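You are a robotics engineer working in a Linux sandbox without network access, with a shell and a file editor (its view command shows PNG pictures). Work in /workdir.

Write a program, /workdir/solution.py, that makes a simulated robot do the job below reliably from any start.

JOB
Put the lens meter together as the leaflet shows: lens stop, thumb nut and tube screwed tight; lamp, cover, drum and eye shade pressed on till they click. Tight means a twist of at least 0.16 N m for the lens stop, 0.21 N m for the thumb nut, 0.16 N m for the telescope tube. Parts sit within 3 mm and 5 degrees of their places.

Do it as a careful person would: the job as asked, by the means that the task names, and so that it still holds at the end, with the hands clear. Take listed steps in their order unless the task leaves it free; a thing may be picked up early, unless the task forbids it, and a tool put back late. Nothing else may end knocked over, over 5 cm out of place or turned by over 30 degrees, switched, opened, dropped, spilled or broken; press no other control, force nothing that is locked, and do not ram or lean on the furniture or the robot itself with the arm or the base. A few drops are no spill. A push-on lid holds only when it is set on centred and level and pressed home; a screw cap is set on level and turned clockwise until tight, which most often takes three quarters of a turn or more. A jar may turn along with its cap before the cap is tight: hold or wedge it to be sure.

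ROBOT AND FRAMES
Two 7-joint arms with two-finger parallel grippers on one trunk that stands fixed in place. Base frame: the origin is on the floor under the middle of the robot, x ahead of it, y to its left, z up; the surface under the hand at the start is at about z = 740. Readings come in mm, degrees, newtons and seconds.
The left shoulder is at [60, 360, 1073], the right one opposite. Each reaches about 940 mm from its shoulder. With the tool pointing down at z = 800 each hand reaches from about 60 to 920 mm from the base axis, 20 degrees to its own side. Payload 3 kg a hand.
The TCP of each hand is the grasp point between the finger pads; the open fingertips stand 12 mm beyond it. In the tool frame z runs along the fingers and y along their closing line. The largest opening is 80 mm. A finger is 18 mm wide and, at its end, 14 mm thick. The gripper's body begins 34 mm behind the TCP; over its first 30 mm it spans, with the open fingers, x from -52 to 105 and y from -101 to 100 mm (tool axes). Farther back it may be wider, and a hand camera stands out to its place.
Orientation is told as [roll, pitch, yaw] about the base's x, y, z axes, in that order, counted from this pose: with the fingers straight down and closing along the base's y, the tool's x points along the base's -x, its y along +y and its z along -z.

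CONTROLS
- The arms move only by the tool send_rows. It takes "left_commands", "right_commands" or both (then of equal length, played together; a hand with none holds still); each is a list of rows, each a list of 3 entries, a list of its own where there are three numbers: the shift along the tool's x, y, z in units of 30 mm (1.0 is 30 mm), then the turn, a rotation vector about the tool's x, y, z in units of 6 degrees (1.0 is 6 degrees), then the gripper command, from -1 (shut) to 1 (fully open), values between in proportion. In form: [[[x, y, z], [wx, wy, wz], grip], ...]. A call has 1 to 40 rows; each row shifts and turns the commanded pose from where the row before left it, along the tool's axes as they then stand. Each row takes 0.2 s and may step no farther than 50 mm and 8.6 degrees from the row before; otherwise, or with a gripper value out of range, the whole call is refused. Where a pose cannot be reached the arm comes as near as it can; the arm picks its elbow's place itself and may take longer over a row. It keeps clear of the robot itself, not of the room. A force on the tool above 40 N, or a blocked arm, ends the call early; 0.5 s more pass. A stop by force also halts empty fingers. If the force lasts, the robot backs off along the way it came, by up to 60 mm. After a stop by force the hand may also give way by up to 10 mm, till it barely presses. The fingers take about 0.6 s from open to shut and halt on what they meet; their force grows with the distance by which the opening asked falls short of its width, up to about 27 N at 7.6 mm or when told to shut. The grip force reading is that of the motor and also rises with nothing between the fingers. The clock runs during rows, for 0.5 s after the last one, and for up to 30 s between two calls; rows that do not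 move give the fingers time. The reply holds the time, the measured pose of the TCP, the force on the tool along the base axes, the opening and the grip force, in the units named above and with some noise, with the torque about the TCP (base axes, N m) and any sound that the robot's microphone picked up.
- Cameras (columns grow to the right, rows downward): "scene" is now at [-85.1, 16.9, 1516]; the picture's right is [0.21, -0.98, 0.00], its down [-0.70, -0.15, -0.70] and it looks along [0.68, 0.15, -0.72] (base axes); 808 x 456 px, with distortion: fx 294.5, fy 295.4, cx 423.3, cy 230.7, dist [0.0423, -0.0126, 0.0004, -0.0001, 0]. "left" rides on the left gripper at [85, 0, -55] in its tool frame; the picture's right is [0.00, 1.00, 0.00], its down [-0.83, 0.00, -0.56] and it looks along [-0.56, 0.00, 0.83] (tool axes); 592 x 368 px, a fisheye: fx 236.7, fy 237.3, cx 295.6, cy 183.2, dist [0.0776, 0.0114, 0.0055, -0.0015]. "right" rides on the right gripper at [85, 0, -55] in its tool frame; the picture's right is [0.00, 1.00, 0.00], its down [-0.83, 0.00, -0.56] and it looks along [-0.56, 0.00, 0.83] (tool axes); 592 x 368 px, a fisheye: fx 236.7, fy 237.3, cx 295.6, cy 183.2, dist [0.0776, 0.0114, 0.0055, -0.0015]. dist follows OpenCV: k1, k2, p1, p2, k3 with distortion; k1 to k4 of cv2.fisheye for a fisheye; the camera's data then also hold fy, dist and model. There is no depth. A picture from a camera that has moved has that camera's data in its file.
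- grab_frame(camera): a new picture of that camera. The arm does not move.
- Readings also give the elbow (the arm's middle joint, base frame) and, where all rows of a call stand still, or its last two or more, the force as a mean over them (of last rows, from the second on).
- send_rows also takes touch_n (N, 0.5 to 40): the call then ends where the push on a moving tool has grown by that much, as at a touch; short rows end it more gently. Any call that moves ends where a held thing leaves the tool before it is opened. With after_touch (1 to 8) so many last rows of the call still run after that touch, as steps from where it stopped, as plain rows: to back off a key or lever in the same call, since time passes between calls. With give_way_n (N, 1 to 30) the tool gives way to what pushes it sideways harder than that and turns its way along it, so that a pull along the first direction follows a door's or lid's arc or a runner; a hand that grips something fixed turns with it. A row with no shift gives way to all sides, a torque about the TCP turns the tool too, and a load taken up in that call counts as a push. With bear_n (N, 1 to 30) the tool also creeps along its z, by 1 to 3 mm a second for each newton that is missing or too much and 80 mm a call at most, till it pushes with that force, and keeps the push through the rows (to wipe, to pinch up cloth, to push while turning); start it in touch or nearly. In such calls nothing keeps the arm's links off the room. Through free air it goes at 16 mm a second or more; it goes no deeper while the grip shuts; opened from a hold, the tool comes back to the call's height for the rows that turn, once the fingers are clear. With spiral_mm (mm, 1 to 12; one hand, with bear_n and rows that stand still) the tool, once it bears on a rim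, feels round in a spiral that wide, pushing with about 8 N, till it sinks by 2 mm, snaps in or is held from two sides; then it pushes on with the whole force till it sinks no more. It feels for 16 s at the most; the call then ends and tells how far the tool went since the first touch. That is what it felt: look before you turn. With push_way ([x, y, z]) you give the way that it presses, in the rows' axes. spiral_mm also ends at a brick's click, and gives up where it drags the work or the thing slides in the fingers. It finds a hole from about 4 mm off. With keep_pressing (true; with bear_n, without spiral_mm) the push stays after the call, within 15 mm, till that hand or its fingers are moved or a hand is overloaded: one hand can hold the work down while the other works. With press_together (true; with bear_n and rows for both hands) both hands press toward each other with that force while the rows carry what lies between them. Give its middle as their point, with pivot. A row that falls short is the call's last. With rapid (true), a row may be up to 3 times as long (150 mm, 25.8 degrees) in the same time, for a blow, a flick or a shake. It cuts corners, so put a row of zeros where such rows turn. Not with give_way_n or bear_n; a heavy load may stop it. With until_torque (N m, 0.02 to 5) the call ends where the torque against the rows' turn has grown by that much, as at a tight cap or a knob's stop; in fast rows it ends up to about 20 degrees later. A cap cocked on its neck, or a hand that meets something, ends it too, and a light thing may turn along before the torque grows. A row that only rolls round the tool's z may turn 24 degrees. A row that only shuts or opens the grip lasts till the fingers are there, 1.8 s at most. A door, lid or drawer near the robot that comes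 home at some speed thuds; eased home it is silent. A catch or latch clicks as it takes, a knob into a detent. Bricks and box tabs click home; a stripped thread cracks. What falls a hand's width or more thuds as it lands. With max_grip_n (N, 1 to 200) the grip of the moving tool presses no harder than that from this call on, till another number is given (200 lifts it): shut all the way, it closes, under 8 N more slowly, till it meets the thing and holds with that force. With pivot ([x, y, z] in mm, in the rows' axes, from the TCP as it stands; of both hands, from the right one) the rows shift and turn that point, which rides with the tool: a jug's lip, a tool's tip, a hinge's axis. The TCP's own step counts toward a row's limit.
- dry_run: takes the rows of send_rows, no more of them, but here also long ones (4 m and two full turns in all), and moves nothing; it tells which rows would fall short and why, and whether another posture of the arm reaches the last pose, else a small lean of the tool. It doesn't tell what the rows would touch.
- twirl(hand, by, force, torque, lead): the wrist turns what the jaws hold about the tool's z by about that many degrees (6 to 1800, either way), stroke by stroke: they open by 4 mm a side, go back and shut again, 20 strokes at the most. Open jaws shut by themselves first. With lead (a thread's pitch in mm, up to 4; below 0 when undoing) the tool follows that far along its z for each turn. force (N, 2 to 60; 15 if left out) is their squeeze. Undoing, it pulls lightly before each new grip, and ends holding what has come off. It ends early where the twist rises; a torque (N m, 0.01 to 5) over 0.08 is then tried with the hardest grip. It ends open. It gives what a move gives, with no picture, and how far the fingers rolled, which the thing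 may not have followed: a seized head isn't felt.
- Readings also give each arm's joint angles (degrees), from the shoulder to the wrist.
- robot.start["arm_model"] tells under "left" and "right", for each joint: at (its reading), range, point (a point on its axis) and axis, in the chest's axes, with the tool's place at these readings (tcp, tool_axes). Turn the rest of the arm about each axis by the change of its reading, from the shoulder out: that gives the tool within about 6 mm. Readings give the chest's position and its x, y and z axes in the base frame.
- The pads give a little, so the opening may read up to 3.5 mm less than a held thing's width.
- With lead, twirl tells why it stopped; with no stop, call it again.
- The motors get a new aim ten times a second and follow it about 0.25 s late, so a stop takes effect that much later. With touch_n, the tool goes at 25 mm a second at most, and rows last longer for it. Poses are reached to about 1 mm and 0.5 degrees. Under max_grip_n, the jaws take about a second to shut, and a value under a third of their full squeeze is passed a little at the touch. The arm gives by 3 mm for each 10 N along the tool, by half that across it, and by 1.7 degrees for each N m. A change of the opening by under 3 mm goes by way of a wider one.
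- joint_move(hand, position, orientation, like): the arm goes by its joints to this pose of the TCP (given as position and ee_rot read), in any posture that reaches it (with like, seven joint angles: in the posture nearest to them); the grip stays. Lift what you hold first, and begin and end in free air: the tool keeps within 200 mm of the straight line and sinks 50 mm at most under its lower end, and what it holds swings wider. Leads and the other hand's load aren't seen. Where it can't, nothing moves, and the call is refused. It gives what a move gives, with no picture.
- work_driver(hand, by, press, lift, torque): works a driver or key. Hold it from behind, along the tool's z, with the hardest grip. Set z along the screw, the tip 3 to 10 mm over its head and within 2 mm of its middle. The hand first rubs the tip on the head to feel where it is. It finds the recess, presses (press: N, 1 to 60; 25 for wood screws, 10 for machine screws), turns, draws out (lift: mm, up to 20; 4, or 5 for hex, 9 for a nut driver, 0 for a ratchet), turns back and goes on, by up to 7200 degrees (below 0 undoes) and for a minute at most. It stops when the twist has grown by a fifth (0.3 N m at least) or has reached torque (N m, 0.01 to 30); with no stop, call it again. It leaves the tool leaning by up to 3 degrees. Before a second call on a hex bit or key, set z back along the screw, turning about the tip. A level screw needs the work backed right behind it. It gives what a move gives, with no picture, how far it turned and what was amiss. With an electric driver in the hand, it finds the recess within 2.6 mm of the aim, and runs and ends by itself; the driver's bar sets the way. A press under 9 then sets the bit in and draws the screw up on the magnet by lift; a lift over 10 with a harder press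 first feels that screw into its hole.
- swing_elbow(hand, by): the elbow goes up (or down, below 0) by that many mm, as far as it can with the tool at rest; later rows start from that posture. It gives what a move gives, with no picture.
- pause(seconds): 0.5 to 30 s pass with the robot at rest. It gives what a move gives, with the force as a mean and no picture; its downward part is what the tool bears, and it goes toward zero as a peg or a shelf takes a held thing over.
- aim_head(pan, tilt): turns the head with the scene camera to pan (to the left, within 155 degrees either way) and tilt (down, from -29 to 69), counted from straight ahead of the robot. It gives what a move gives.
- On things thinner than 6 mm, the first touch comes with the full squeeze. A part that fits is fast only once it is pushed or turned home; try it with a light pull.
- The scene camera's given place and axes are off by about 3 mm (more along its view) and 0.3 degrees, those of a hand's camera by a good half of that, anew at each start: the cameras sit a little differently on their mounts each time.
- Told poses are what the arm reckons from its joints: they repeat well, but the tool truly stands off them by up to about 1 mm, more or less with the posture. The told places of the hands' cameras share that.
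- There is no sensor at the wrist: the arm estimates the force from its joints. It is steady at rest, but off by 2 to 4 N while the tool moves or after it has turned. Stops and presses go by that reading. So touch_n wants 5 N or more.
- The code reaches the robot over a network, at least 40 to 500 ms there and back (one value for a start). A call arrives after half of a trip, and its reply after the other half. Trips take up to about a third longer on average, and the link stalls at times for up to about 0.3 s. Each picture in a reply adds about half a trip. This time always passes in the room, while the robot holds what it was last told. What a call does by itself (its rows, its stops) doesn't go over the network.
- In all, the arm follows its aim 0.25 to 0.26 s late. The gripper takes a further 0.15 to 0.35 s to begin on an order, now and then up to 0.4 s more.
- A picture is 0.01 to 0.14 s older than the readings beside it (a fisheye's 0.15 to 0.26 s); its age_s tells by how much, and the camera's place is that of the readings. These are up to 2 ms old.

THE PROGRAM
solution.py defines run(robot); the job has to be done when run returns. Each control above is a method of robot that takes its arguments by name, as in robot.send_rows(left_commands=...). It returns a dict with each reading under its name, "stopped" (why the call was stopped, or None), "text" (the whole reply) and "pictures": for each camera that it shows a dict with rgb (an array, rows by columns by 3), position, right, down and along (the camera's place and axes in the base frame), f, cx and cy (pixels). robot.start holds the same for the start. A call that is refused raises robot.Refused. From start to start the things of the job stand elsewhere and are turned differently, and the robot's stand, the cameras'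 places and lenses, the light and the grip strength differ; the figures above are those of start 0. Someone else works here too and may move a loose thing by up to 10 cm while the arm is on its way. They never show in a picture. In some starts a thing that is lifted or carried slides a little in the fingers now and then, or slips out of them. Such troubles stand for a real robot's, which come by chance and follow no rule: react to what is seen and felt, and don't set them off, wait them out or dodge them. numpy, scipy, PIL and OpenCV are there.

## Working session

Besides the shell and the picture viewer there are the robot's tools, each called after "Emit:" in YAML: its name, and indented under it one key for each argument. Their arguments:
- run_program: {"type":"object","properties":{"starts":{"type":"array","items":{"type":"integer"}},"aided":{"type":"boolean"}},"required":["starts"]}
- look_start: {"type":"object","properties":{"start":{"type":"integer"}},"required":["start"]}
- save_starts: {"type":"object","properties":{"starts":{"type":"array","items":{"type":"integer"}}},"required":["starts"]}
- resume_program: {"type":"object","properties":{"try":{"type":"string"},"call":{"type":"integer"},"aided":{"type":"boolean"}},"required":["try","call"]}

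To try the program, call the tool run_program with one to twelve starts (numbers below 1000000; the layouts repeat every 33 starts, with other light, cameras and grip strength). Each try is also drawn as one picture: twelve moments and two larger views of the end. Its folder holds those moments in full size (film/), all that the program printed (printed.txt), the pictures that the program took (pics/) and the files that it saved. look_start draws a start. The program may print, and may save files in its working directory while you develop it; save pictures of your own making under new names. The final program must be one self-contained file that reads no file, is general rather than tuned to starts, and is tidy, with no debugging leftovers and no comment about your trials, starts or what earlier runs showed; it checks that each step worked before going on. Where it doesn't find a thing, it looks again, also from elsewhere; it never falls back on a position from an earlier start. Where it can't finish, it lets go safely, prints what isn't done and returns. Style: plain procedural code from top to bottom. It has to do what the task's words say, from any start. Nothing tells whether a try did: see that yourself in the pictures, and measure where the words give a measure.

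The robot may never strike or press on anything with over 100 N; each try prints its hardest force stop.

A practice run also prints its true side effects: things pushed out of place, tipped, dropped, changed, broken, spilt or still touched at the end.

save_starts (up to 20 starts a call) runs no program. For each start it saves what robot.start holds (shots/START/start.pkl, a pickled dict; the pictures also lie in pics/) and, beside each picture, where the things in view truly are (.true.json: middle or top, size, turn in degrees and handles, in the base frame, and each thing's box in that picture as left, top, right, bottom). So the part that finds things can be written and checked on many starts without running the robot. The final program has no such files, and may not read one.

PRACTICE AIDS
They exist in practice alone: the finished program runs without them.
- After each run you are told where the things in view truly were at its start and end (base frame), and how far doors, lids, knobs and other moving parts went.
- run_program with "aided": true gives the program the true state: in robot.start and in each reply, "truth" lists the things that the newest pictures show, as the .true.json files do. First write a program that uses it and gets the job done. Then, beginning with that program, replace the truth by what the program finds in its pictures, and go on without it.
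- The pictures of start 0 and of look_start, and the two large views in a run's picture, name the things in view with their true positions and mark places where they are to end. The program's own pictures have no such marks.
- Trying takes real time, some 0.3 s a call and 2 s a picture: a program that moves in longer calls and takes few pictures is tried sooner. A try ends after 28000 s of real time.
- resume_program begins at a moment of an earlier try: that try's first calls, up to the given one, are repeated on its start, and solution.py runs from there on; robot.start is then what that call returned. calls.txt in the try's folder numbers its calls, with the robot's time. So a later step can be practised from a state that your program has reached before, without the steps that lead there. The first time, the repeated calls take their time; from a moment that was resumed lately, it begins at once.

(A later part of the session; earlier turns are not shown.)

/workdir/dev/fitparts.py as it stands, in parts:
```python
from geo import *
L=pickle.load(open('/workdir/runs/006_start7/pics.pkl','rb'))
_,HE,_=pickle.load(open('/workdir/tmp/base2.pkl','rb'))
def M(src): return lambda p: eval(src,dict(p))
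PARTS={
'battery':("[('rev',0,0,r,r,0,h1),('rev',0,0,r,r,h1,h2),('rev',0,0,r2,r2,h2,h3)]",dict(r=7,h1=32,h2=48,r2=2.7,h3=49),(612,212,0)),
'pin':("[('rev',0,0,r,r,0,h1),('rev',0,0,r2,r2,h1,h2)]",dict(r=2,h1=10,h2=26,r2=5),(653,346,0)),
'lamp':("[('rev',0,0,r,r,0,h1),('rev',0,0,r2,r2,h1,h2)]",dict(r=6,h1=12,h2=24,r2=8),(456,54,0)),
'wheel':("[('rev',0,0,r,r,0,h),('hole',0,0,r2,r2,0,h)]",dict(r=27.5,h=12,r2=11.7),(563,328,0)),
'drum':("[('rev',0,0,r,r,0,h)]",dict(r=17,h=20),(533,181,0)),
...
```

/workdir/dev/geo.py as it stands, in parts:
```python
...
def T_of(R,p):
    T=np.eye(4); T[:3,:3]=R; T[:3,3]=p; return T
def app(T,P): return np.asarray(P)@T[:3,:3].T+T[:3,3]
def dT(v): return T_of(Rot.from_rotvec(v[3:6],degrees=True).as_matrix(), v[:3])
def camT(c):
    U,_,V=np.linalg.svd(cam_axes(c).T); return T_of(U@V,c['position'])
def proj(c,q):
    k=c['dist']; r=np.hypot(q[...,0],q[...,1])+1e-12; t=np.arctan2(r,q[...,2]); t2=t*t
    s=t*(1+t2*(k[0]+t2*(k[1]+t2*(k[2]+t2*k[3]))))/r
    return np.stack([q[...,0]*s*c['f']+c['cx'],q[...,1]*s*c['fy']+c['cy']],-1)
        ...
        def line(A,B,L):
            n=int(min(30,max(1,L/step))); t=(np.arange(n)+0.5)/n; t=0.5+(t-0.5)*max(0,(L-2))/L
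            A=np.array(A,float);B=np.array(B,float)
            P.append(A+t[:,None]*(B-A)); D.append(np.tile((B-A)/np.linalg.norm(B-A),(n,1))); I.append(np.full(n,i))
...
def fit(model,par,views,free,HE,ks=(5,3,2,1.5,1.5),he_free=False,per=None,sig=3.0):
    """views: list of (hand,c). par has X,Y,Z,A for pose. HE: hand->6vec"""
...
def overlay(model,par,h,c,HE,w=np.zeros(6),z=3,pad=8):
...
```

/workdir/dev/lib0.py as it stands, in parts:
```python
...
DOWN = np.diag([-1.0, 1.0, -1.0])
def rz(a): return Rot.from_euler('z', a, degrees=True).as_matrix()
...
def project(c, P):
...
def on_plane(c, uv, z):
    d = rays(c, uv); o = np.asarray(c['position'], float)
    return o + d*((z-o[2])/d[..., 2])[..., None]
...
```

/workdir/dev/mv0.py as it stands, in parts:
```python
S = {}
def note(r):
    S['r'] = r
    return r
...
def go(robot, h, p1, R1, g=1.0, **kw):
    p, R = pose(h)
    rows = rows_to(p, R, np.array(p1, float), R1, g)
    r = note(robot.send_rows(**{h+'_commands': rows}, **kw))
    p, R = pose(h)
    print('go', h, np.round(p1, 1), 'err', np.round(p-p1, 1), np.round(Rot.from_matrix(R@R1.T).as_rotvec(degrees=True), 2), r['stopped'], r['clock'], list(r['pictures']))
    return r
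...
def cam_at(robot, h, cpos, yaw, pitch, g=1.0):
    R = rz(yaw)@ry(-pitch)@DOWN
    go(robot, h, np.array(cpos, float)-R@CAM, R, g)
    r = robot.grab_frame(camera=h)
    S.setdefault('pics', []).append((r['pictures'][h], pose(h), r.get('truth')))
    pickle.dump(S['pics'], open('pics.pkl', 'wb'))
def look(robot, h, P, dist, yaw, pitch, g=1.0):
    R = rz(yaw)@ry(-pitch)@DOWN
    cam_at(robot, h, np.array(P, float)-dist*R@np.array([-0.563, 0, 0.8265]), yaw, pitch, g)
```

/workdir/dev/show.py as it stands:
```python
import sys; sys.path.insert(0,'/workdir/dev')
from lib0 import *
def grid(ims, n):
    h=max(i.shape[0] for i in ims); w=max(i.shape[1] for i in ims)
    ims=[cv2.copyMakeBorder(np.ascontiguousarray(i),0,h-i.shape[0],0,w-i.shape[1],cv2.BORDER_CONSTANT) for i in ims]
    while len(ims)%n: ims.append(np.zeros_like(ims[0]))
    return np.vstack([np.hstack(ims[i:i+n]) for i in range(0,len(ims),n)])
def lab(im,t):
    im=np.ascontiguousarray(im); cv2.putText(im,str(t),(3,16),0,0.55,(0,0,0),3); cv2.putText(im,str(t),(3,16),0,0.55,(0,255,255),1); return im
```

View /workdir/tmp/a.png

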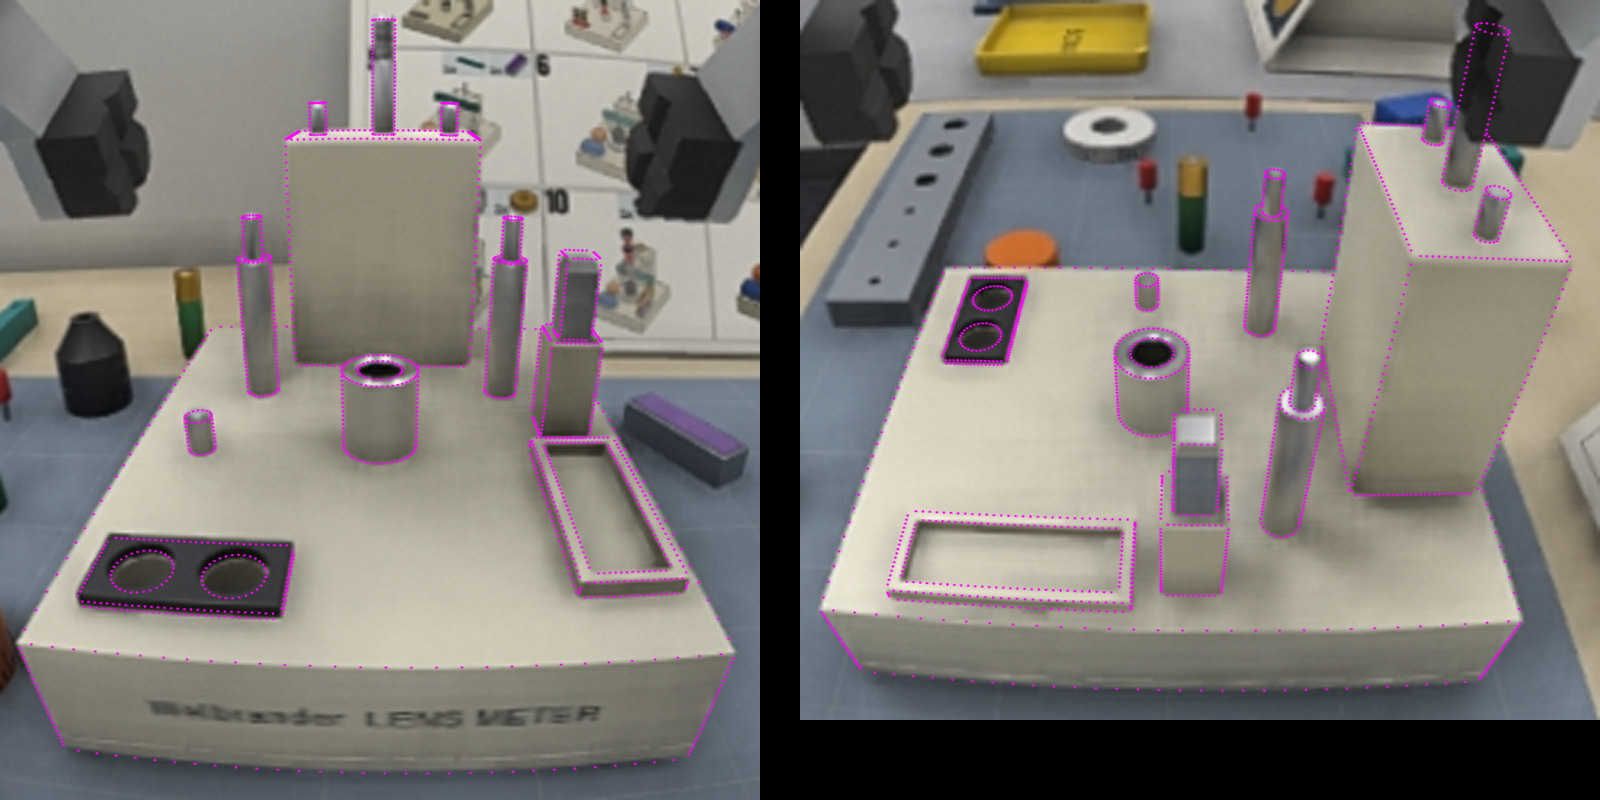

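View /workdir/tmp/b.png

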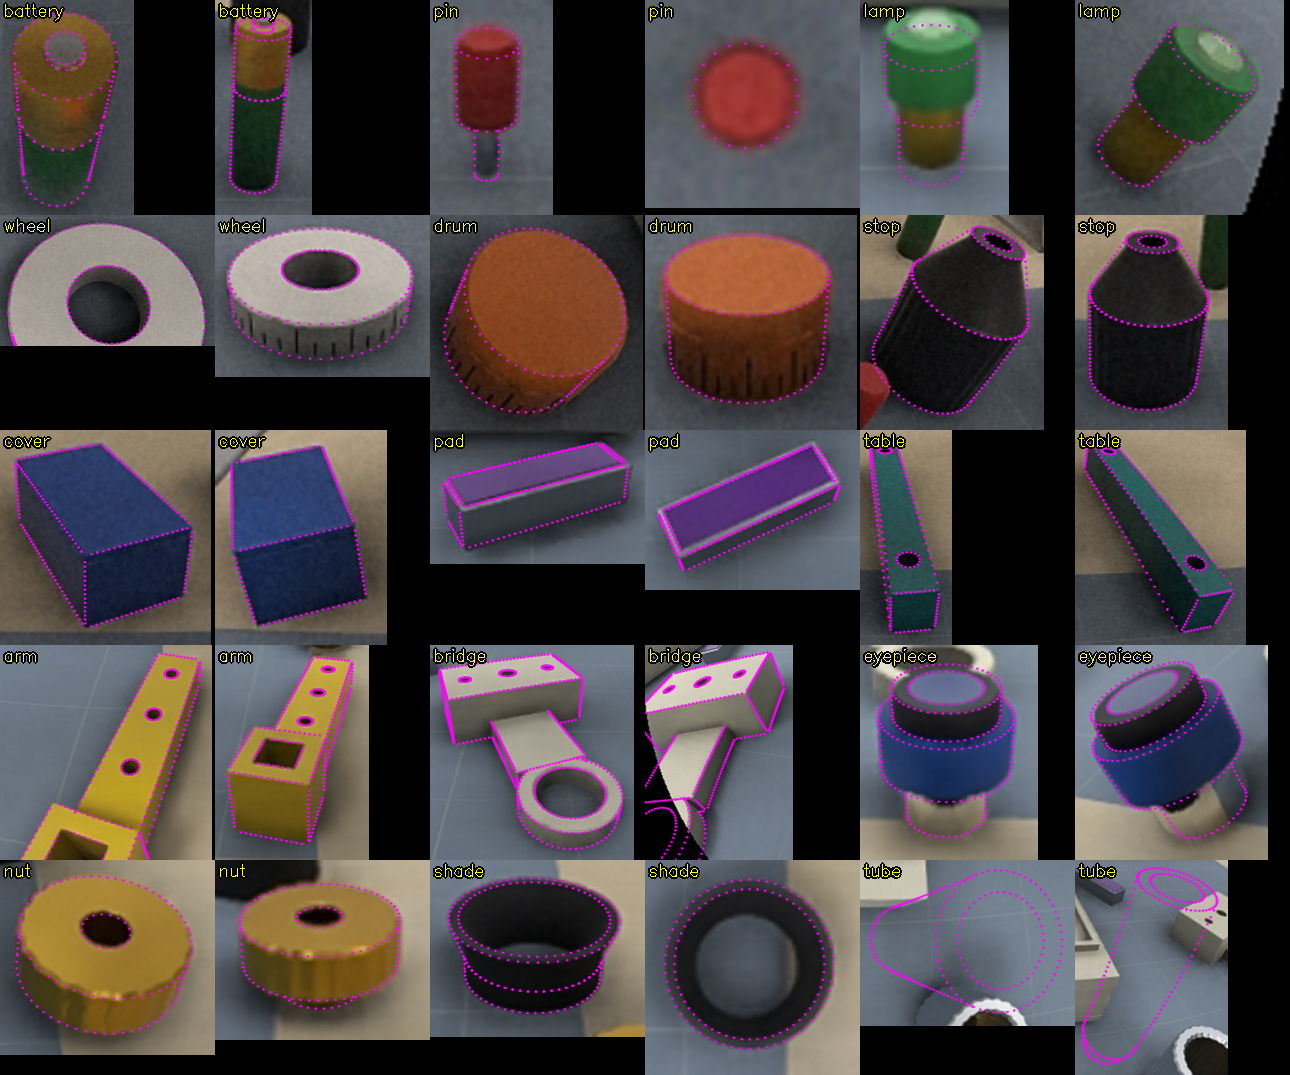

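```bash
cd /workdir
cat > dev/x1.py <<'EOF'
def st(h, tag=''):
    r = S['r']; print(tag, r['clock'], r[h+'_position'], r[h+'_ee_rot'], r[h+'_wrist_force'], r[h+'_joint angles'], r[h+'_gripper_width'], r[h+'_grip_force'], r['stopped'])
def run(robot):
    note(robot.start)
    P = np.array([560, -80, 1000.])
    go(robot, 'right', P, DOWN)
    look(robot, 'left', P+[0,0,40], 270, -90, 50)
    for yaw in (45, 90, 135, 180):
        go(robot, 'right', P, rz(yaw)@DOWN)
        look(robot, 'left', P+[0,0,40], 270, -90, 50)
    go(robot, 'right', P, rz(90)@DOWN, -0.3)
    look(robot, 'left', P+[0,0,5], 145, -90, 50)
    go(robot, 'right', P, rz(60)@DOWN, 0.3)
    look(robot, 'left', P+[0,0,5], 165, -90, 50)
    go(robot, 'right', P, rz(90)@DOWN, -0.3)
    look(robot, 'left', P+[0,0,5], 125, -90, 80)
    look(robot, 'left', P+[0,0,40], 270, -90, 50)
    go(robot, 'left', [350, 520, 1080], DOWN)
    h = 'right'
    for g in (1, 0.4, -0.25, -0.75, -1):
        go(robot, h, [500, -200, 900], rz(0)@DOWN, g)
        note(robot.pause(seconds=1)); st(h)
        cam_at(robot, h, [415,-200,955], 0, 0, g)
    for d in ([0,0,0],[0,0,0],[0.3,0,0],[0.3,0,0],[0.3,0,0],[0,0.3,0],[0,0.3,0],[0,-1,0],[0,0,1],[0,0,1],[0,0,3],[0,0,3],[0,0,10],[0,0,10],[0,0,-28],[0,0,0],[0,0,30],[0,0,-30],[0,0,30],[0,0,-30],[30,0,0],[-30,0,0]):
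        note(robot.send_rows(right_commands=[[[x/30 for x in d],[0,0,0],-1]])); st(h, d)
    note(robot.pause(seconds=1)); st(h,'pause')
    note(robot.send_rows(right_commands=[[[0,0,1/30],[0,0,0],-1]]*20)); st(h, '20x1')
    note(robot.send_rows(right_commands=[[[0,0,20/30],[0,0,0],-1]], touch_n=6)); st(h, 'touch')
    note(robot.send_rows(right_commands=[[[0,0,0],[0.05,0,0],-1]])); st(h, 'rx .3')
    note(robot.send_rows(right_commands=[[[0,0,0],[0,0.05,0],-1]])); st(h, 'ry .3')
    for T in ([600,-100,950],[650,50,1000],[450,-300,900]):
        for i in range(4):
            go(robot, h, T, DOWN, 1); st(h)
    look(robot, h, [455,-30,765], 150, 0, 22)
    look(robot, h, [455,-30,765], 170, 0, -15)
    look(robot, h, [455,-30,765], 150, 60, 15)
    go(robot, h, [500,-200,1000], DOWN)
    r = note(robot.joint_move(hand=h, position=[600,0,1050], orientation=[0,0,170])); print(r['text'])
    r = note(robot.swing_elbow(hand=h, by=-40)); st(h)
    go(robot, h, [600,0,1020], rz(170)@DOWN); st(h)
    go(robot, h, [500,-200,1020], rz(170)@DOWN); st(h)
    go(robot, h, [600,0,1050], rz(170)@DOWN); st(h)
EOF
cat dev/lib0.py dev/mv0.py dev/x1.py > solution.py
```

```text
(no output)
```

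Emit:
run_program:
  starts: [7]
  aided: true

```text
start 7: the program ran to its end; ended at 121 s after 98 calls; force stops 0; side effects: none; picture: runs/007_start7/film.png
truly, at the start (base frame, mm): meter base middle [603.0, 62.0, 823.0], turned -91.0 degrees; battery middle [759.0, 166.0, 764.0], turned -75.0 degrees; battery middle [612.0, 212.0, 764.0], turned -171.0 degrees; axis wheel middle [563.0, 328.0, 746.0], turned -103.0 degrees; marker pad middle [655.0, -66.0, 747.0], turned -64.0 degrees; lens table middle [759.0, 292.0, 749.0], turned 6.0 degrees; marker arm middle [476.0, -298.0, 750.0], turned 76.0 degrees; marker pin middle [681.0, 241.0, 753.0], turned 13.0 degrees; marker pin middle [589.0, 253.0, 753.0], turned 47.0 degrees; marker pin middle [653.0, 346.0, 753.0], turned -140.0 degrees; telescope bridge middle [536.0, -159.0, 753.0], turned -70.0 degrees; eyepiece middle [431.0, -177.0, 756.0], turned -91.0 degrees; battery cover middle [763.0, 349.0, 751.0], turned 24.0 degrees; target lamp middle [456.0, 54.0, 752.0], turned 149.0 degrees; lens stop middle [700.0, 200.0, 762.0], turned 18.0 degrees; power drum middle [533.0, 181.0, 750.0], turned -119.0 degrees
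truly, at the end (base frame, mm): meter base middle [603.0, 62.0, 823.0], turned -91.0 degrees; battery middle [759.0, 166.0, 764.0], turned -75.0 degrees; battery middle [612.0, 212.0, 764.0], turned -171.0 degrees; axis wheel middle [563.0, 328.0, 746.0], turned -103.0 degrees; marker pad middle [655.0, -66.0, 747.0], turned -64.0 degrees; lens table middle [759.0, 292.0, 749.0], turned 6.0 degrees; marker arm middle [476.0, -298.0, 750.0], turned 76.0 degrees; marker pin middle [681.0, 241.0, 753.0], turned 13.0 degrees; marker pin middle [589.0, 253.0, 753.0], turned 47.0 degrees; marker pin middle [653.0, 346.0, 753.0], turned -140.0 degrees; telescope bridge middle [536.0, -159.0, 753.0], turned -70.0 degrees; eyepiece middle [431.0, -177.0, 756.0], turned -91.0 degrees; battery cover middle [763.0, 349.0, 751.0], turned 24.0 degrees; target lamp middle [456.0, 54.0, 752.0], turned 149.0 degrees; lens stop middle [700.0, 200.0, 762.0], turned 18.0 degrees; power drum middle [533.0, 181.0, 750.0], turned -119.0 degrees
```

```bash
cd /workdir; sed -n '19,200p' runs/007_start7/log.txt | grep -v '^left\|^chest\|^head' | sed 's/None//; s/, / /g' | cut -c1-135 | awk 'NR<16 && /^go/ {next} {print}'; python3 -c "
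import sys; sys.path.insert(0,'dev')
from show import *
L=pickle.load(open('runs/007_start7/pics.pkl','rb'))
f=lambda i:lab(L[i][0]['rgb'][::-1,::-1,::-1][20:270,146:446],i)
g=lambda i:lab(cv2.resize(L[i][0]['rgb'][::-1,::-1,::-1][110:235,221:371],None,fx=2,fy=2,interpolation=cv2.INTER_CUBIC),i)
k=lambda i:lab(cv2.resize(L[i][0]['rgb'][::-1,::-1,::-1][15:140,221:371],None,fx=2,fy=2,interpolation=cv2.INTER_CUBIC),i)
cv2.imwrite('tmp/a.png',grid([f(i) for i in (0,2,4,8)]+[g(5),g(6),g(7),g(14),k(10),k(11),k(12),k(13)],4))
"
```

```text
 38.3 [500.7 -200.5 900.1] [-0.2 0.0 0.2] [-0.4 -0.2 -0.8] [12.1 3.6 7.7 143.3 -1.2 33.3 20.7] 79.5 0.2 
 42.7 [499.8 -200.4 900.0] [0.3 -0.1 -0.3] [0.1 -1.2 -0.4] [12.1 3.4 7.8 143.6 -0.4 32.8 20.5] 55.4 0.1 
 47.0 [499.6 -200.5 900.1] [0.1 0.0 -0.2] [-0.2 -1.7 -0.9] [12.1 3.4 7.8 143.6 -0.7 33.0 20.6] 29.6 0.0 
 51.3 [500.2 -200.5 899.9] [0.1 0.0 0.3] [-0.8 -0.6 -0.8] [12.0 3.4 7.8 143.5 -0.7 33.1 20.1] 9.0 0.1 
 55.8 [500.2 -200.7 901.0] [0.2 -0.1 0.0] [-1.9 0.0 -0.3] [12.0 3.3 7.8 143.6 -0.4 33.1 20.1] 0.0 26.1 
[0 0 0] 57.9 [499.5 -199.4 899.9] [-0.2 0.1 0.0] [-2.0 -1.2 -0.9] [12.2 3.5 7.8 143.4 -1.2 33.3 21.0] 0.0 26.4 
[0 0 0] 58.8 [499.4 -199.5 899.8] [-0.2 0.1 0.0] [-1.8 -1.2 -0.8] [12.2 3.5 7.8 143.4 -1.2 33.3 21.0] 0.0 26.6 
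[0.3 0 0] 59.7 [499.5 -199.4 899.8] [-0.2 0.1 0.0] [-1.8 -1.3 -0.8] [12.2 3.5 7.8 143.4 -1.2 33.3 21.0] 0.0 26.3 
[0.3 0 0] 60.6 [499.4 -199.4 899.8] [-0.2 0.1 0.0] [-1.7 -1.3 -1.1] [12.2 3.5 7.8 143.4 -1.2 33.3 21.0] 0.0 25.9 
[0.3 0 0] 61.5 [498.6 -199.2 899.9] [-0.2 0.1 0.0] [-0.6 -1.3 -1.1] [12.2 3.3 7.8 143.6 -1.2 33.2 21.1] 0.0 26.1 
[0 0.3 0] 62.4 [498.6 -199.2 899.9] [-0.2 0.1 0.0] [-0.6 -1.3 -1.6] [12.2 3.3 7.8 143.6 -1.2 33.3 21.1] 0.0 26.2 
[0 0.3 0] 63.3 [498.6 -199.2 899.9] [-0.2 0.1 0.0] [-0.6 -1.2 -1.5] [12.2 3.3 7.8 143.6 -1.2 33.3 21.1] 0.0 26.2 
[0 -1 0] 64.2 [498.5 -200.4 899.8] [-0.2 0.1 0.0] [-0.7 -1.1 -1.4] [12.2 3.3 7.8 143.7 -1.2 33.2 20.9] 0.0 26.3 
[0 0 1] 65.1 [498.2 -200.4 898.9] [-0.2 0.1 0.0] [-0.2 -1.2 -1.7] [12.2 3.4 7.8 143.7 -1.2 33.1 21.0] 0.0 26.3 
[0 0 1] 66.0 [498.3 -200.4 897.3] [-0.2 0.1 0.0] [-0.4 -1.3 -0.6] [12.2 3.6 7.8 143.7 -1.3 32.9 21.0] 0.0 26.1 
[0 0 3] 66.9 [498.9 -200.1 894.9] [-0.2 0.0 0.0] [-0.9 -1.2 -0.3] [12.2 4.0 7.8 143.7 -1.4 32.4 21.1] 0.0 26.5 
[0 0 3] 67.8 [498.5 -200.3 891.9] [-0.2 0.1 0.0] [-1.7 -1.4 0.2] [12.2 4.5 7.7 143.7 -1.5 32.0 21.2] 0.0 26.1 
[0 0 10] 68.8 [498.8 -200.0 882.0] [-0.2 0.0 0.0] [-2.5 -0.2 -1.0] [12.2 5.9 7.6 143.8 -2.0 30.5 21.5] 0.0 26.2 
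[0 0 10] 69.8 [498.6 -200.0 871.8] [-0.2 0.1 0.0] [-1.3 -0.5 -0.8] [12.3 7.4 7.5 143.9 -2.4 28.9 21.9] 0.0 26.5 
[0 0 -28] 70.8 [498.5 -200.0 899.7] [-0.2 0.0 0.0] [-2.5 -0.4 -0.6] [12.1 3.4 7.9 143.6 -1.2 33.1 21.0] 0.0 26.5 
[0 0 0] 71.7 [498.4 -200.2 899.7] [-0.2 0.1 0.0] [-2.5 0.3 -0.7] [12.1 3.3 7.8 143.6 -1.2 33.2 21.0] 0.0 26.5 
[0 0 30] 72.6 [499.2 -199.6 870.4] [-0.2 0.0 0.0] [-0.2 -1.1 -0.7] [12.2 7.7 7.6 143.8 -2.5 28.7 22.0] 0.0 26.2 
[0 0 -30] 73.5 [498.7 -200.3 899.4] [-0.2 0.1 0.0] [-1.1 -1.7 -3.0] [12.0 3.4 7.9 143.6 -1.2 33.2 20.9] 0.0 26.4 
[0 0 30] 74.4 [498.4 -199.6 870.0] [-0.2 0.0 0.0] [-0.3 -0.4 -1.0] [12.2 7.7 7.7 143.9 -2.6 28.6 22.0] 0.0 26.5 
[0 0 -30] 75.3 [498.3 -200.1 899.5] [-0.2 0.1 0.0] [-0.5 -1.2 -1.7] [12.0 3.3 8.0 143.7 -1.2 33.1 21.0] 0.0 25.9 
[30 0 0] 76.2 [468.5 -200.3 899.3] [-0.2 -0.1 0.0] [-1.0 0.1 -2.4] [12.7 -0.7 8.8 149.0 -0.2 31.6 21.7] 0.0 26.5 
[-30 0 0] 77.1 [498.4 -200.3 899.8] [-0.3 0.2 0.0] [-1.6 -0.8 -0.5] [11.9 3.4 8.0 143.5 -1.2 33.4 20.9] 0.0 26.2 
pause 78.8 [498.3 -200.0 899.8] [-0.2 0.1 0.0] [-1.8 -1.5 -1.4] [11.9 3.3 8.1 143.7 -1.2 33.2 21.0] 0.0 25.9 
20x1 83.5 [498.9 -200.3 879.6] [-0.2 0.1 0.0] [-1.1 -2.0 -0.8] [12.0 6.3 7.9 143.8 -2.1 30.1 21.6] 0.0 26.6 
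touch 85.0 [498.9 -200.3 859.5] [-0.2 0.1 0.0] [0.9 0.6 -0.4] [12.1 9.3 7.5 143.8 -3.1 27.1 22.3] 0.0 26.1 
rx .3 85.9 [498.9 -200.4 859.7] [-0.2 0.1 0.0] [0.8 0.6 -0.2] [12.1 9.3 7.5 143.9 -3.1 27.1 22.3] 0.0 26.4 
ry .3 86.8 [498.9 -200.4 859.7] [-0.2 0.1 0.0] [0.7 0.4 -0.1] [12.1 9.3 7.5 143.9 -3.1 27.1 22.3] 0.0 26.4 
go right [ 600 -100  950] err [ 0.   0.4 -1.2] [-0.4  0.2  0. ]  88.3 []
 88.3 [600.0 -99.6 948.8] [-0.4 0.2 0.0] [0.3 -0.2 0.9] [16.7 17.3 9.6 114.7 -4.1 48.7 28.6] 79.5 0.1 
go right [ 600 -100  950] err [-0.3  0.3  0.3] [ 0.2 -0.1  0. ]  89.2 []
 89.2 [599.7 -99.7 950.3] [0.2 -0.1 0.0] [-0.4 1.2 0.8] [16.4 16.9 9.7 115.2 -3.6 48.0 28.1] 79.5 0.1 
go right [ 600 -100  950] err [ 0.8 -0.1  0.2] [0.2 0.  0. ]  90.2 []
 90.2 [600.8 -100.1 950.2] [0.2 0.0 0.0] [-0.5 0.6 0.5] [16.4 17.0 9.7 115.0 -3.6 48.1 28.1] 79.5 0.0 
go right [ 600 -100  950] err [-0.1  0.3  0.1] [-0.3  0.1  0. ]  91.0 []
 91.0 [599.9 -99.7 950.1] [-0.3 0.1 0.0] [0.4 0.6 0.4] [16.7 17.1 9.6 114.9 -4.0 48.5 28.6] 79.5 0.1 
go right [ 650   50 1000] err [-0.4 -0.7 -0.1] [-0.1  0.1 -0.2]  92.6 []
 92.6 [649.6 49.3 999.9] [-0.1 0.1 -0.2] [1.0 1.0 -0.4] [26.4 34.8 11.2 79.6 -7.0 66.4 38.6] 79.5 0.0 
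go right [ 650   50 1000] err [0.  0.9 0.4] [0.1 0.  0.4]  93.5 []
 93.5 [650.0 50.9 1000.4] [0.1 0.0 0.4] [0.0 0.4 -0.9] [26.3 34.8 11.4 79.5 -6.9 66.3 38.1] 79.5 0.0 
go right [ 650   50 1000] err [-0.4 -0.6 -0.1] [ 0.1 -0.  -0.1]  94.4 []
 94.4 [649.6 49.4 999.9] [0.1 0.0 -0.1] [0.4 -0.3 -0.5] [26.3 34.6 11.3 80.0 -6.9 66.1 38.5] 79.5 0.1 
go right [ 650   50 1000] err [ 0.5 -0.3 -0.7] [ 0.1 -0.  -0.1]  95.3 []
 95.3 [650.5 49.7 999.3] [0.1 0.0 -0.1] [0.2 0.9 -0.9] [26.3 34.8 11.3 79.6 -6.9 66.2 38.5] 79.5 0.1 
go right [ 450 -300  900] err [-0.1  0.4  0.6] [ 0.1 -0.2  0.1]  98.0 []
 98.0 [449.9 -299.6 900.6] [0.1 -0.2 0.1] [-2.2 1.6 -0.5] [7.3 -7.5 1.6 157.2 0.6 30.1 8.3] 79.5 0.0 
go right [ 450 -300  900] err [-0.3 -0.6  0.7] [-0.1 -0.1 -0. ]  98.9 []
 98.9 [449.7 -300.6 900.7] [-0.1 -0.1 0.0] [-0.1 0.2 -0.3] [7.1 -7.5 1.6 157.1 0.2 30.3 8.6] 79.5 0.1 
go right [ 450 -300  900] err [ 1.   0.1 -0.5] [ 0.1  0.4 -0. ]  99.8 []
 99.8 [451.0 -299.9 899.5] [0.1 0.4 0.0] [0.0 -0.4 -0.1] [7.2 -6.9 1.6 156.5 0.6 30.8 8.3] 79.5 0.0 
go right [ 450 -300  900] err [ 0.2  0.3 -0.3] [-0.1 -0.1 -0. ]  100.7 []
 100.7 [450.2 -299.7 899.7] [-0.1 -0.1 0.0] [-0.4 0.0 0.1] [7.2 -7.3 1.7 157.1 0.2 30.1 8.7] 79.5 0.1 
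go right [429.7 -30.  829.2] err [-0.4 -0.7 -0.8] [-0.37 -0.1  -0.35]  102.8 []
go right [466.8 -30.  850.4] err [-0.4 -0.1  0.2] [0.38 0.3  0.5 ]  104.9 []
go right [446.3 -45.  831.8] err [0.1 0.3 0.6] [-0.38 -0.45 -0.05]  107.7 []
go right [ 500 -200 1000] err [ 1.3 -0.6 -1. ] [ 0.2  0.5 -0.2]  110.3 []
clock: 114.5
right_position: [600.6 0.1 1049.9]
right_ee_rot: [-0.1 -0.2 169.9]
right_wrist_force: [5.5 5.8 -1.0]
right_wrist_torque: [-0.55 0.6 0.3]
right_gripper_width: 79.5
right_grip_force: 0.1
right_joint angles: [-1.2 23.5 40.7 96.1 -16.3 66.6 -126.2]
right_elbow: [244.9 -310.2 1338.0]
 116.0 [599.9 -0.1 1049.7] [-0.1 -0.1 170.0] [5.6 4.6 -0.6] [-20.4 37.9 68.8 94.8 -36.6 73.2 -114.5] 79.5 0.0 
go right [ 600    0 1020] err [-0.3  0.2  0.8] [-0.13 -0.18 -0.  ]  116.9 []
 116.9 [599.7 0.2 1020.8] [0.1 0.2 170.0] [6.2 5.1 0.3] [-19.6 39.1 66.8 97.1 -38.3 70.1 -113.5] 79.5 0.0 
go right [ 500 -200 1020] err [-0.1 -0.7 -0.6] [-0.05 -0.3   0.  ]  118.8 []
 118.8 [499.9 -200.7 1019.4] [0.0 0.3 170.0] [5.1 6.0 -0.2] [-83.0 35.1 108.0 135.7 -38.3 62.3 -121.4] 79.5 0.0 
go right [ 600    0 1050] err [ 0.1 -0.2 -0.7] [-0.11  0.53  0.  ]  120.7 []
 120.7 [600.1 -0.2 1049.3] [0.2 -0.5 170.0] [5.4 5.0 -1.6] [-19.5 37.3 67.5 94.5 -35.5 73.3 -115.1] 79.5 0.1 
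```

View /workdir/tmp/a.png

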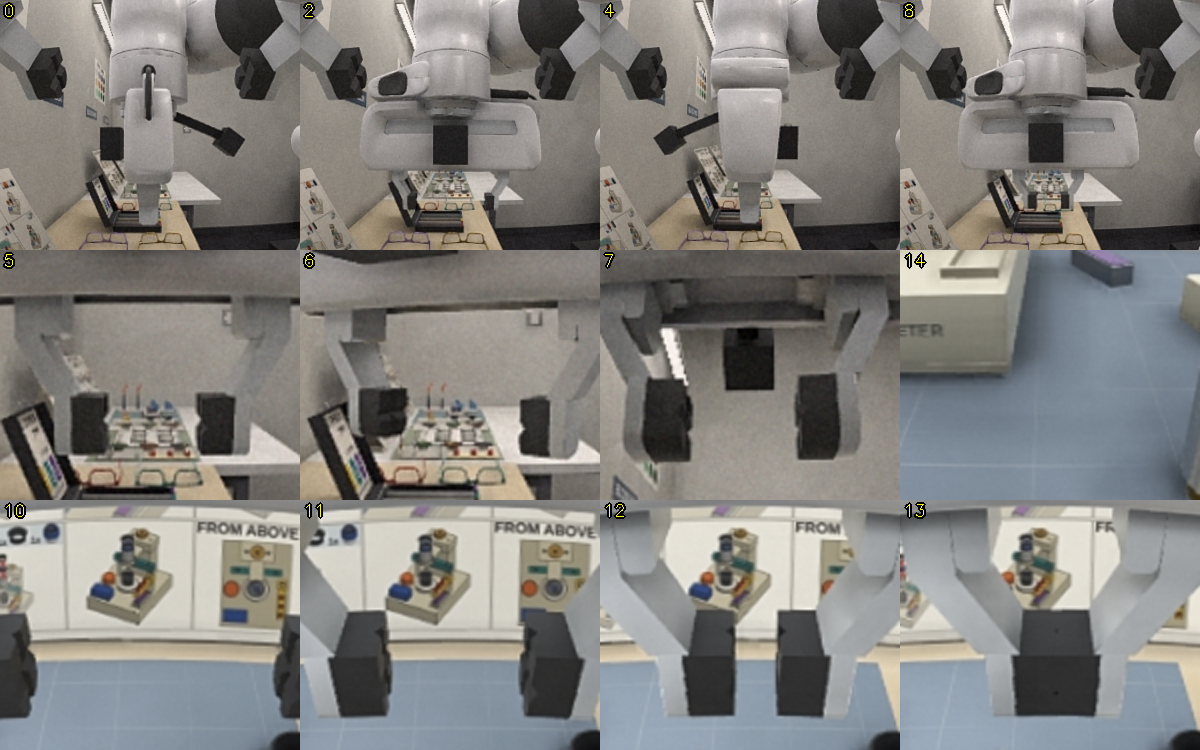

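```bash
cd /workdir/dev; cat > f3.py <<'EOF'
from geo import *
from fitparts import M,PARTS
L=pickle.load(open('/workdir/runs/007_start7/pics.pkl','rb'))
L6=pickle.load(open('/workdir/runs/006_start7/pics.pkl','rb'))
_,HE,_=pickle.load(open('/workdir/tmp/base2.pkl','rb'))
np.set_printoptions(precision=3,suppress=True)
for h,i in (('left',0),('left',7),('right',10),('right',16)):
    c,(p,R),_=L[i]; m=np.linalg.inv(T_of(R,p))@camT(c); print(h,m[:3,3],m[:3,2],'corr',(m@dT(HE[h]))[:3,3],(m@dT(HE[h]))[:3,2],c['f'],c['cx'],c['cy'])
def ortho(i,x0,x1,z0,z1,s):
    c=L[i][0]; xx,zz=np.meshgrid(np.arange(x0,x1,1/s),np.arange(z1,z0,-1/s))
    P=np.stack([560+xx,0*xx-80,1000+zz],-1); uv=proj(c,app(np.linalg.inv(camT(c)@dT(HE['left'])),P)).astype(np.float32)
    im=cv2.remap(c['rgb'][...,::-1].copy(),uv[...,0],uv[...,1],cv2.INTER_CUBIC); o=im.copy()
    for x in range(x0,x1,20): cv2.line(o,(int((x-x0)*s),0),(int((x-x0)*s),2000),(0,255,255)); cv2.putText(im,str(x),(int((x-x0)*s),10),0,0.35,(0,0,255))
    for z in range(z0,z1,20): cv2.line(o,(0,int((z1-z)*s)),(2000,int((z1-z)*s)),(0,255,255)); cv2.putText(im,str(z),(0,int((z1-z)*s)),0,0.35,(0,0,255))
    return cv2.addWeighted(im,0.75,o,0.25,0)
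cv2.imwrite('/workdir/tmp/a.png',np.hstack([ortho(0,-120,80,-20,160,3),ortho(8,-120,120,-20,160,3)]))
x,y,_=on_plane(L6[0][0],np.array([[455-352/1.5,322-380/1.5]]),785)[0]; print(x,y)
src,par,_=PARTS['tube']; m=M(src); par=dict(par,X=x,Y=y,Z=740.3,A=0,h=45)
views=[('right',L[15][0]),('right',L[16][0]),('right',L6[0][0]),('right',L[14][0]),('right',L6[24][0]),('right',L6[22][0]),('right',L6[26][0])]
par,_,V,e=fit(m,par,views,['X','Y','h'],HE,ks=(10,6,4,3))
par,_,V,e=fit(m,par,views,[k for k in par if k not in 'ZA'],HE,ks=(4,3,2,1.5),per=(0.7,0.05))
print({k:round(float(v),1) for k,v in par.items()})
cv2.imwrite('/workdir/tmp/b.png',grid([overlay(m,par,*views[i],HE,V[i],240) for i in (0,1,3,5,6)],5))
def pads(p):
    g=type('o',(),p); return [('box',g.x,s*(p['w']/2+g.o+g.t/2),g.a,g.t,g.z0,g.z1) for s in(-1,1)]
for i,w in ((10,55.4),(11,29.6),(12,9),(13,0)):
    c,(p,R),_=L[i]; c=dict(c); T=T_of(DOWN,[0,0,0])@np.linalg.inv(T_of(R,p))@camT(c); c.update(position=T[:3,3],right=T[:3,0],down=T[:3,1],along=T[:3,2])
    par=dict(X=0,Y=0,Z=0,A=0,x=0,w=w,o=0,t=8,a=17.5,z0=-12,z1=6)
    import geo; geo.finger_mask=lambda uv: uv[:,0]<0
    par,_,V,e=fit(pads,par,[('right',c)],['Y','t','z0','z1','x'],HE,ks=(5,3,2)); print({k:round(float(v),2) for k,v in par.items()})
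EOF
python3 f3.py; python3 -c "
from show import *
cv2.imwrite('/workdir/tmp/a.png',grid([cv2.imread('/workdir/tmp/a.png'),cv2.imread('/workdir/tmp/b.png')],1)[:785])"
```

```text
left [ 84.075  -1.343 -53.788] [-0.561  0.002  0.828] corr [ 86.316   1.272 -54.51 ] [-0.563  0.001  0.826] 236.7 295.6 183.2
left [ 85.435  -0.551 -53.354] [-0.561  0.001  0.828] corr [ 87.676   2.065 -54.072] [-0.564 -0.     0.826] 236.7 295.6 183.2
right [ 84.297   0.9   -55.703] [-0.562  0.001  0.827] corr [ 83.68    1.584 -57.25 ] [-0.562  0.004  0.827] 236.7 295.6 183.2
right [ 83.552  -0.514 -55.343] [-0.564  0.     0.826] corr [ 82.939   0.17  -56.89 ] [-0.564  0.003  0.825] 236.7 295.6 183.2
456.9122596382691 -28.808214776367684
{'r0': 11.1, 'h0': 9.8, 'r': 15.9, 'h': 44.8, 'r2': 11.6, 'X': 457.2, 'Y': -29.2, 'Z': 740.3, 'A': 0.0}
{'X': 0.0, 'Y': 0.76, 'Z': 0.0, 'A': 0.0, 'x': -0.51, 'w': 55.4, 'o': 0.0, 't': 9.15, 'a': 17.5, 'z0': -10.27, 'z1': 5.72}
{'X': 0.0, 'Y': 0.41, 'Z': 0.0, 'A': 0.0, 'x': 2.22, 'w': 29.6, 'o': 0.0, 't': 9.4, 'a': 17.5, 'z0': -12.82, 'z1': 5.66}
{'X': 0.0, 'Y': 0.76, 'Z': 0.0, 'A': 0.0, 'x': 0.4, 'w': 9.0, 'o': 0.0, 't': 8.17, 'a': 17.5, 'z0': -8.49, 'z1': 7.12}
{'X': 0.0, 'Y': 0.45, 'Z': 0.0, 'A': 0.0, 'x': 0.26, 'w': 0.0, 'o': 0.0, 't': 7.57, 'a': 17.5, 'z0': -12.0, 'z1': 6.97}
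```

View /workdir/tmp/a.png

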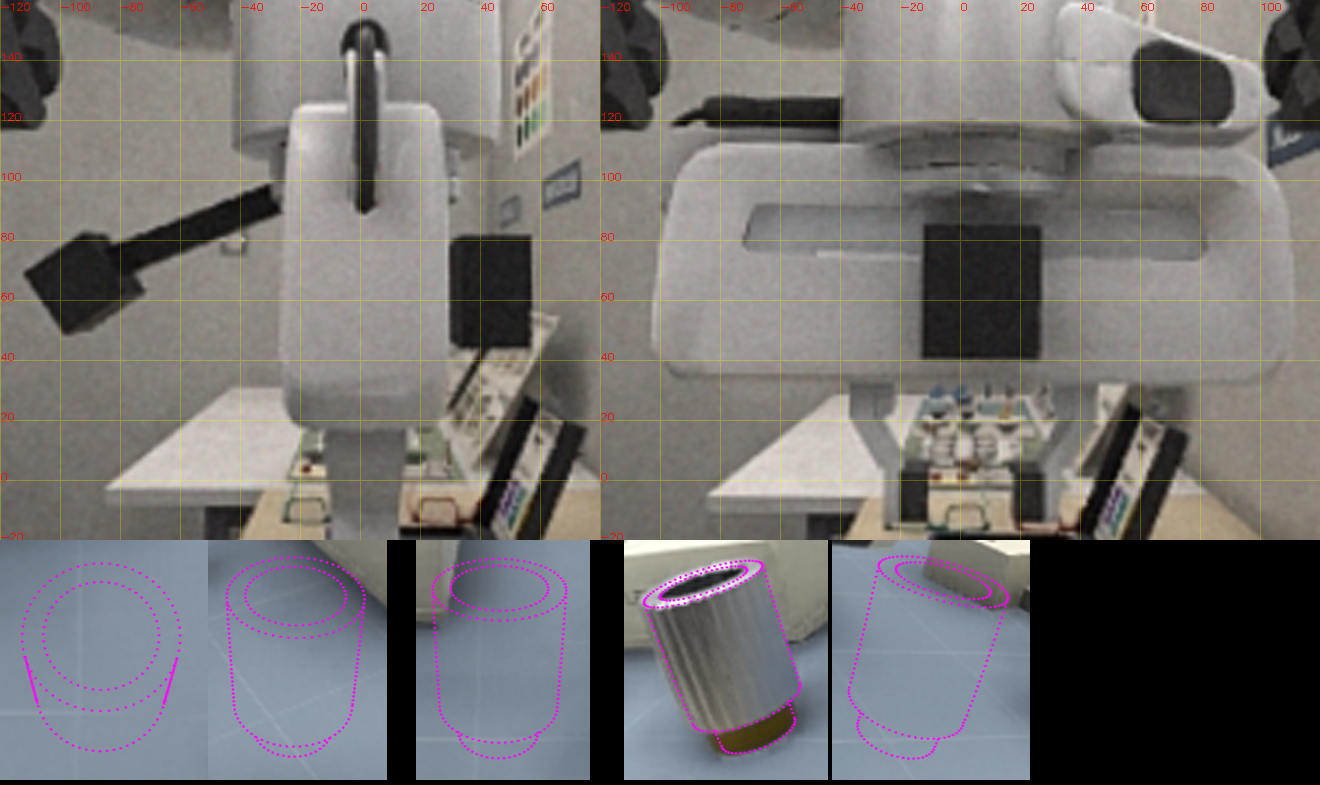

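```bash
cd /workdir/dev
cat > f4.py <<'EOF'
from geo import *
import glob
np.set_printoptions(precision=2,suppress=True)
L=pickle.load(open('/workdir/runs/006_start7/pics.pkl','rb'))
m=np.array([(np.linalg.inv(T_of(R,p))@camT(c))[:3,3] for c,(p,R),_ in L]); print(m[:27].mean(0),m[:27].std(0),m[27:].mean(0),m[27:].std(0))
ims=[];allp=[]
for s in range(33):
    d=pickle.load(open(f'/workdir/shots/{s}/start.pkl','rb')); c=d['pictures']['scene']
    xx,yy=np.meshgrid(np.arange(200,1100,4.),np.arange(-900,900,4.),indexing='ij'); P=np.stack([xx,yy,0*xx+740],-1)
    uv=project(c,P).astype(np.float32); im=cv2.remap(c['rgb'],uv[...,0],uv[...,1],1).astype(np.float32); im=cv2.GaussianBlur(im,(0,0),1)+4
    g=np.median(c['rgb'].reshape(-1,3)[c['rgb'].reshape(-1,3).min(1)>100],0); im/=g
    mk=((im[...,2]>1.17*im[...,0])&(im[...,2]<1.9*im[...,0])&(im[...,1]>0.4)).astype(np.uint8)
    mk=cv2.morphologyEx(mk,cv2.MORPH_OPEN,np.ones((3,3))); mc=cv2.dilate(mk,np.ones((9,9)))
    n,l,st,_=cv2.connectedComponentsWithStats(mc); k=1+st[1:,4].argmax()
    (cx,cy),(a,b),an=cv2.minAreaRect(P[(l==k)&(mk>0)][:,:2].astype(np.float32))
    if a>b: a,b,an=b,a,an-90
    an=(an+90)%180-90
    T=T_of(rz(an),[cx,cy,740]); Ti=np.linalg.inv(T)
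    th={(t['name'],tuple(t['centre'])):t for f in glob.glob(f'/workdir/shots/{s}/pics/*.true.json') for t in json.load(open(f))['things']}
    B=[t for t in th.values() if t['name']=='meter base'][0]
    print(s,[round(v) for v in (cx,cy,a,b,an)],app(Ti,B['centre'])[:2].round(),round(B['yaw']-an),end=' | ' if s%2==0 else '\n')
    allp+=[app(Ti,t['centre']) for t in th.values()]
    xx,yy=np.meshgrid(np.arange(450,-280,-2.5),np.arange(600,-600,-2.5),indexing='ij'); uv=project(c,app(T,np.stack([xx,yy,0*xx],-1))).astype(np.float32)
    ims.append(cv2.remap(c['rgb'][...,::-1].copy(),uv[...,0],uv[...,1],1))
allp=np.array(allp); print(allp.min(0),allp.max(0))
med=np.median(ims,0).astype(np.uint8); m2=med.copy()
for p in allp: cv2.circle(m2,(int((600-p[1])/2.5),int((450-p[0])/2.5)),1,(0,0,255),-1)
cv2.imwrite('/workdir/tmp/a.png',grid([med,m2]+[lab(ims[i],i) for i in (0,7,22,31)],3))
EOF
python3 f4.py
```

```text
[ 84.23   0.68 -55.63] [0.47 0.84 0.45] [ 85.47  -1.58 -54.5 ] [0.7  0.44 0.47]
0 [676, 146, 288, 668, 0] [57.  6.] -86 | 1 [656, 42, 320, 660, 0] [ 10. -84.] 7
2 [628, 92, 288, 664, 0] [ 56. -40.] -84 | 3 [638, -8, 292, 664, 0] [51. -8.] -94
4 [630, -114, 284, 684, 0] [34.  4.] -90 | 5 [582, -64, 292, 664, 0] [53. -9.] -83
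6 [582, -364, 292, 672, 0] [34. 21.] 91 | 7 [634, 48, 396, 672, 0] [-31.  14.] -91
8 [661, -25, 360, 710, -1] [-2. 21.] -87 | 9 [724, 4, 288, 696, 0] [ 64. -22.] -87
10 [710, 260, 332, 344, -89] [170.   1.] -1 | 11 [484, 248, 298, 675, -1] [ 28. -14.] -88
12 [702, 94, 412, 668, 0] [-18. -62.] -96 | 13 [628, 114, 296, 716, 0] [ 26. -59.] -92
14 [584, -170, 288, 668, 0] [46.  4.] -89 | 15 [678, -108, 388, 672, 0] [-38.  -5.] -91
16 [630, 20, 292, 720, 0] [ 45. -44.] -84 | 17 [636, 10, 304, 700, 0] [14. -2.] -93
18 [629, 26, 291, 716, 1] [ 48. -48.] -88 | 19 [672, -8, 368, 664, 0] [-8. -2.] -90
20 [630, 46, 292, 668, 0] [34. -6.] -90 | 21 [584, -158, 304, 660, 0] [56. 11.] -90
22 [584, -172, 272, 296, -90] [184. -57.] 186 | 23 [576, 44, 288, 664, 0] [ 28. -10.] -92
24 [636, -48, 288, 664, 0] [ 28. -12.] -90 | 25 [696, -14, 328, 668, 0] [18.  4.] -90
26 [626, -12, 300, 672, 0] [ 20. -51.] -89 | 27 [580, -134, 288, 716, 0] [ 34. -26.] -90
28 [598, 46, 316, 668, 0] [ 30. -57.] -98 | 29 [576, -58, 293, 662, 0] [56. -5.] -91
30 [608, 44, 352, 664, 0] [ 6. -4.] -90 | 31 [592, -80, 312, 712, 0] [16. 13.] -92
32 [574, 38, 292, 668, 0] [ 40. -26.] -90 | [-233. -404.    6.] [521. 372.  83.]
```

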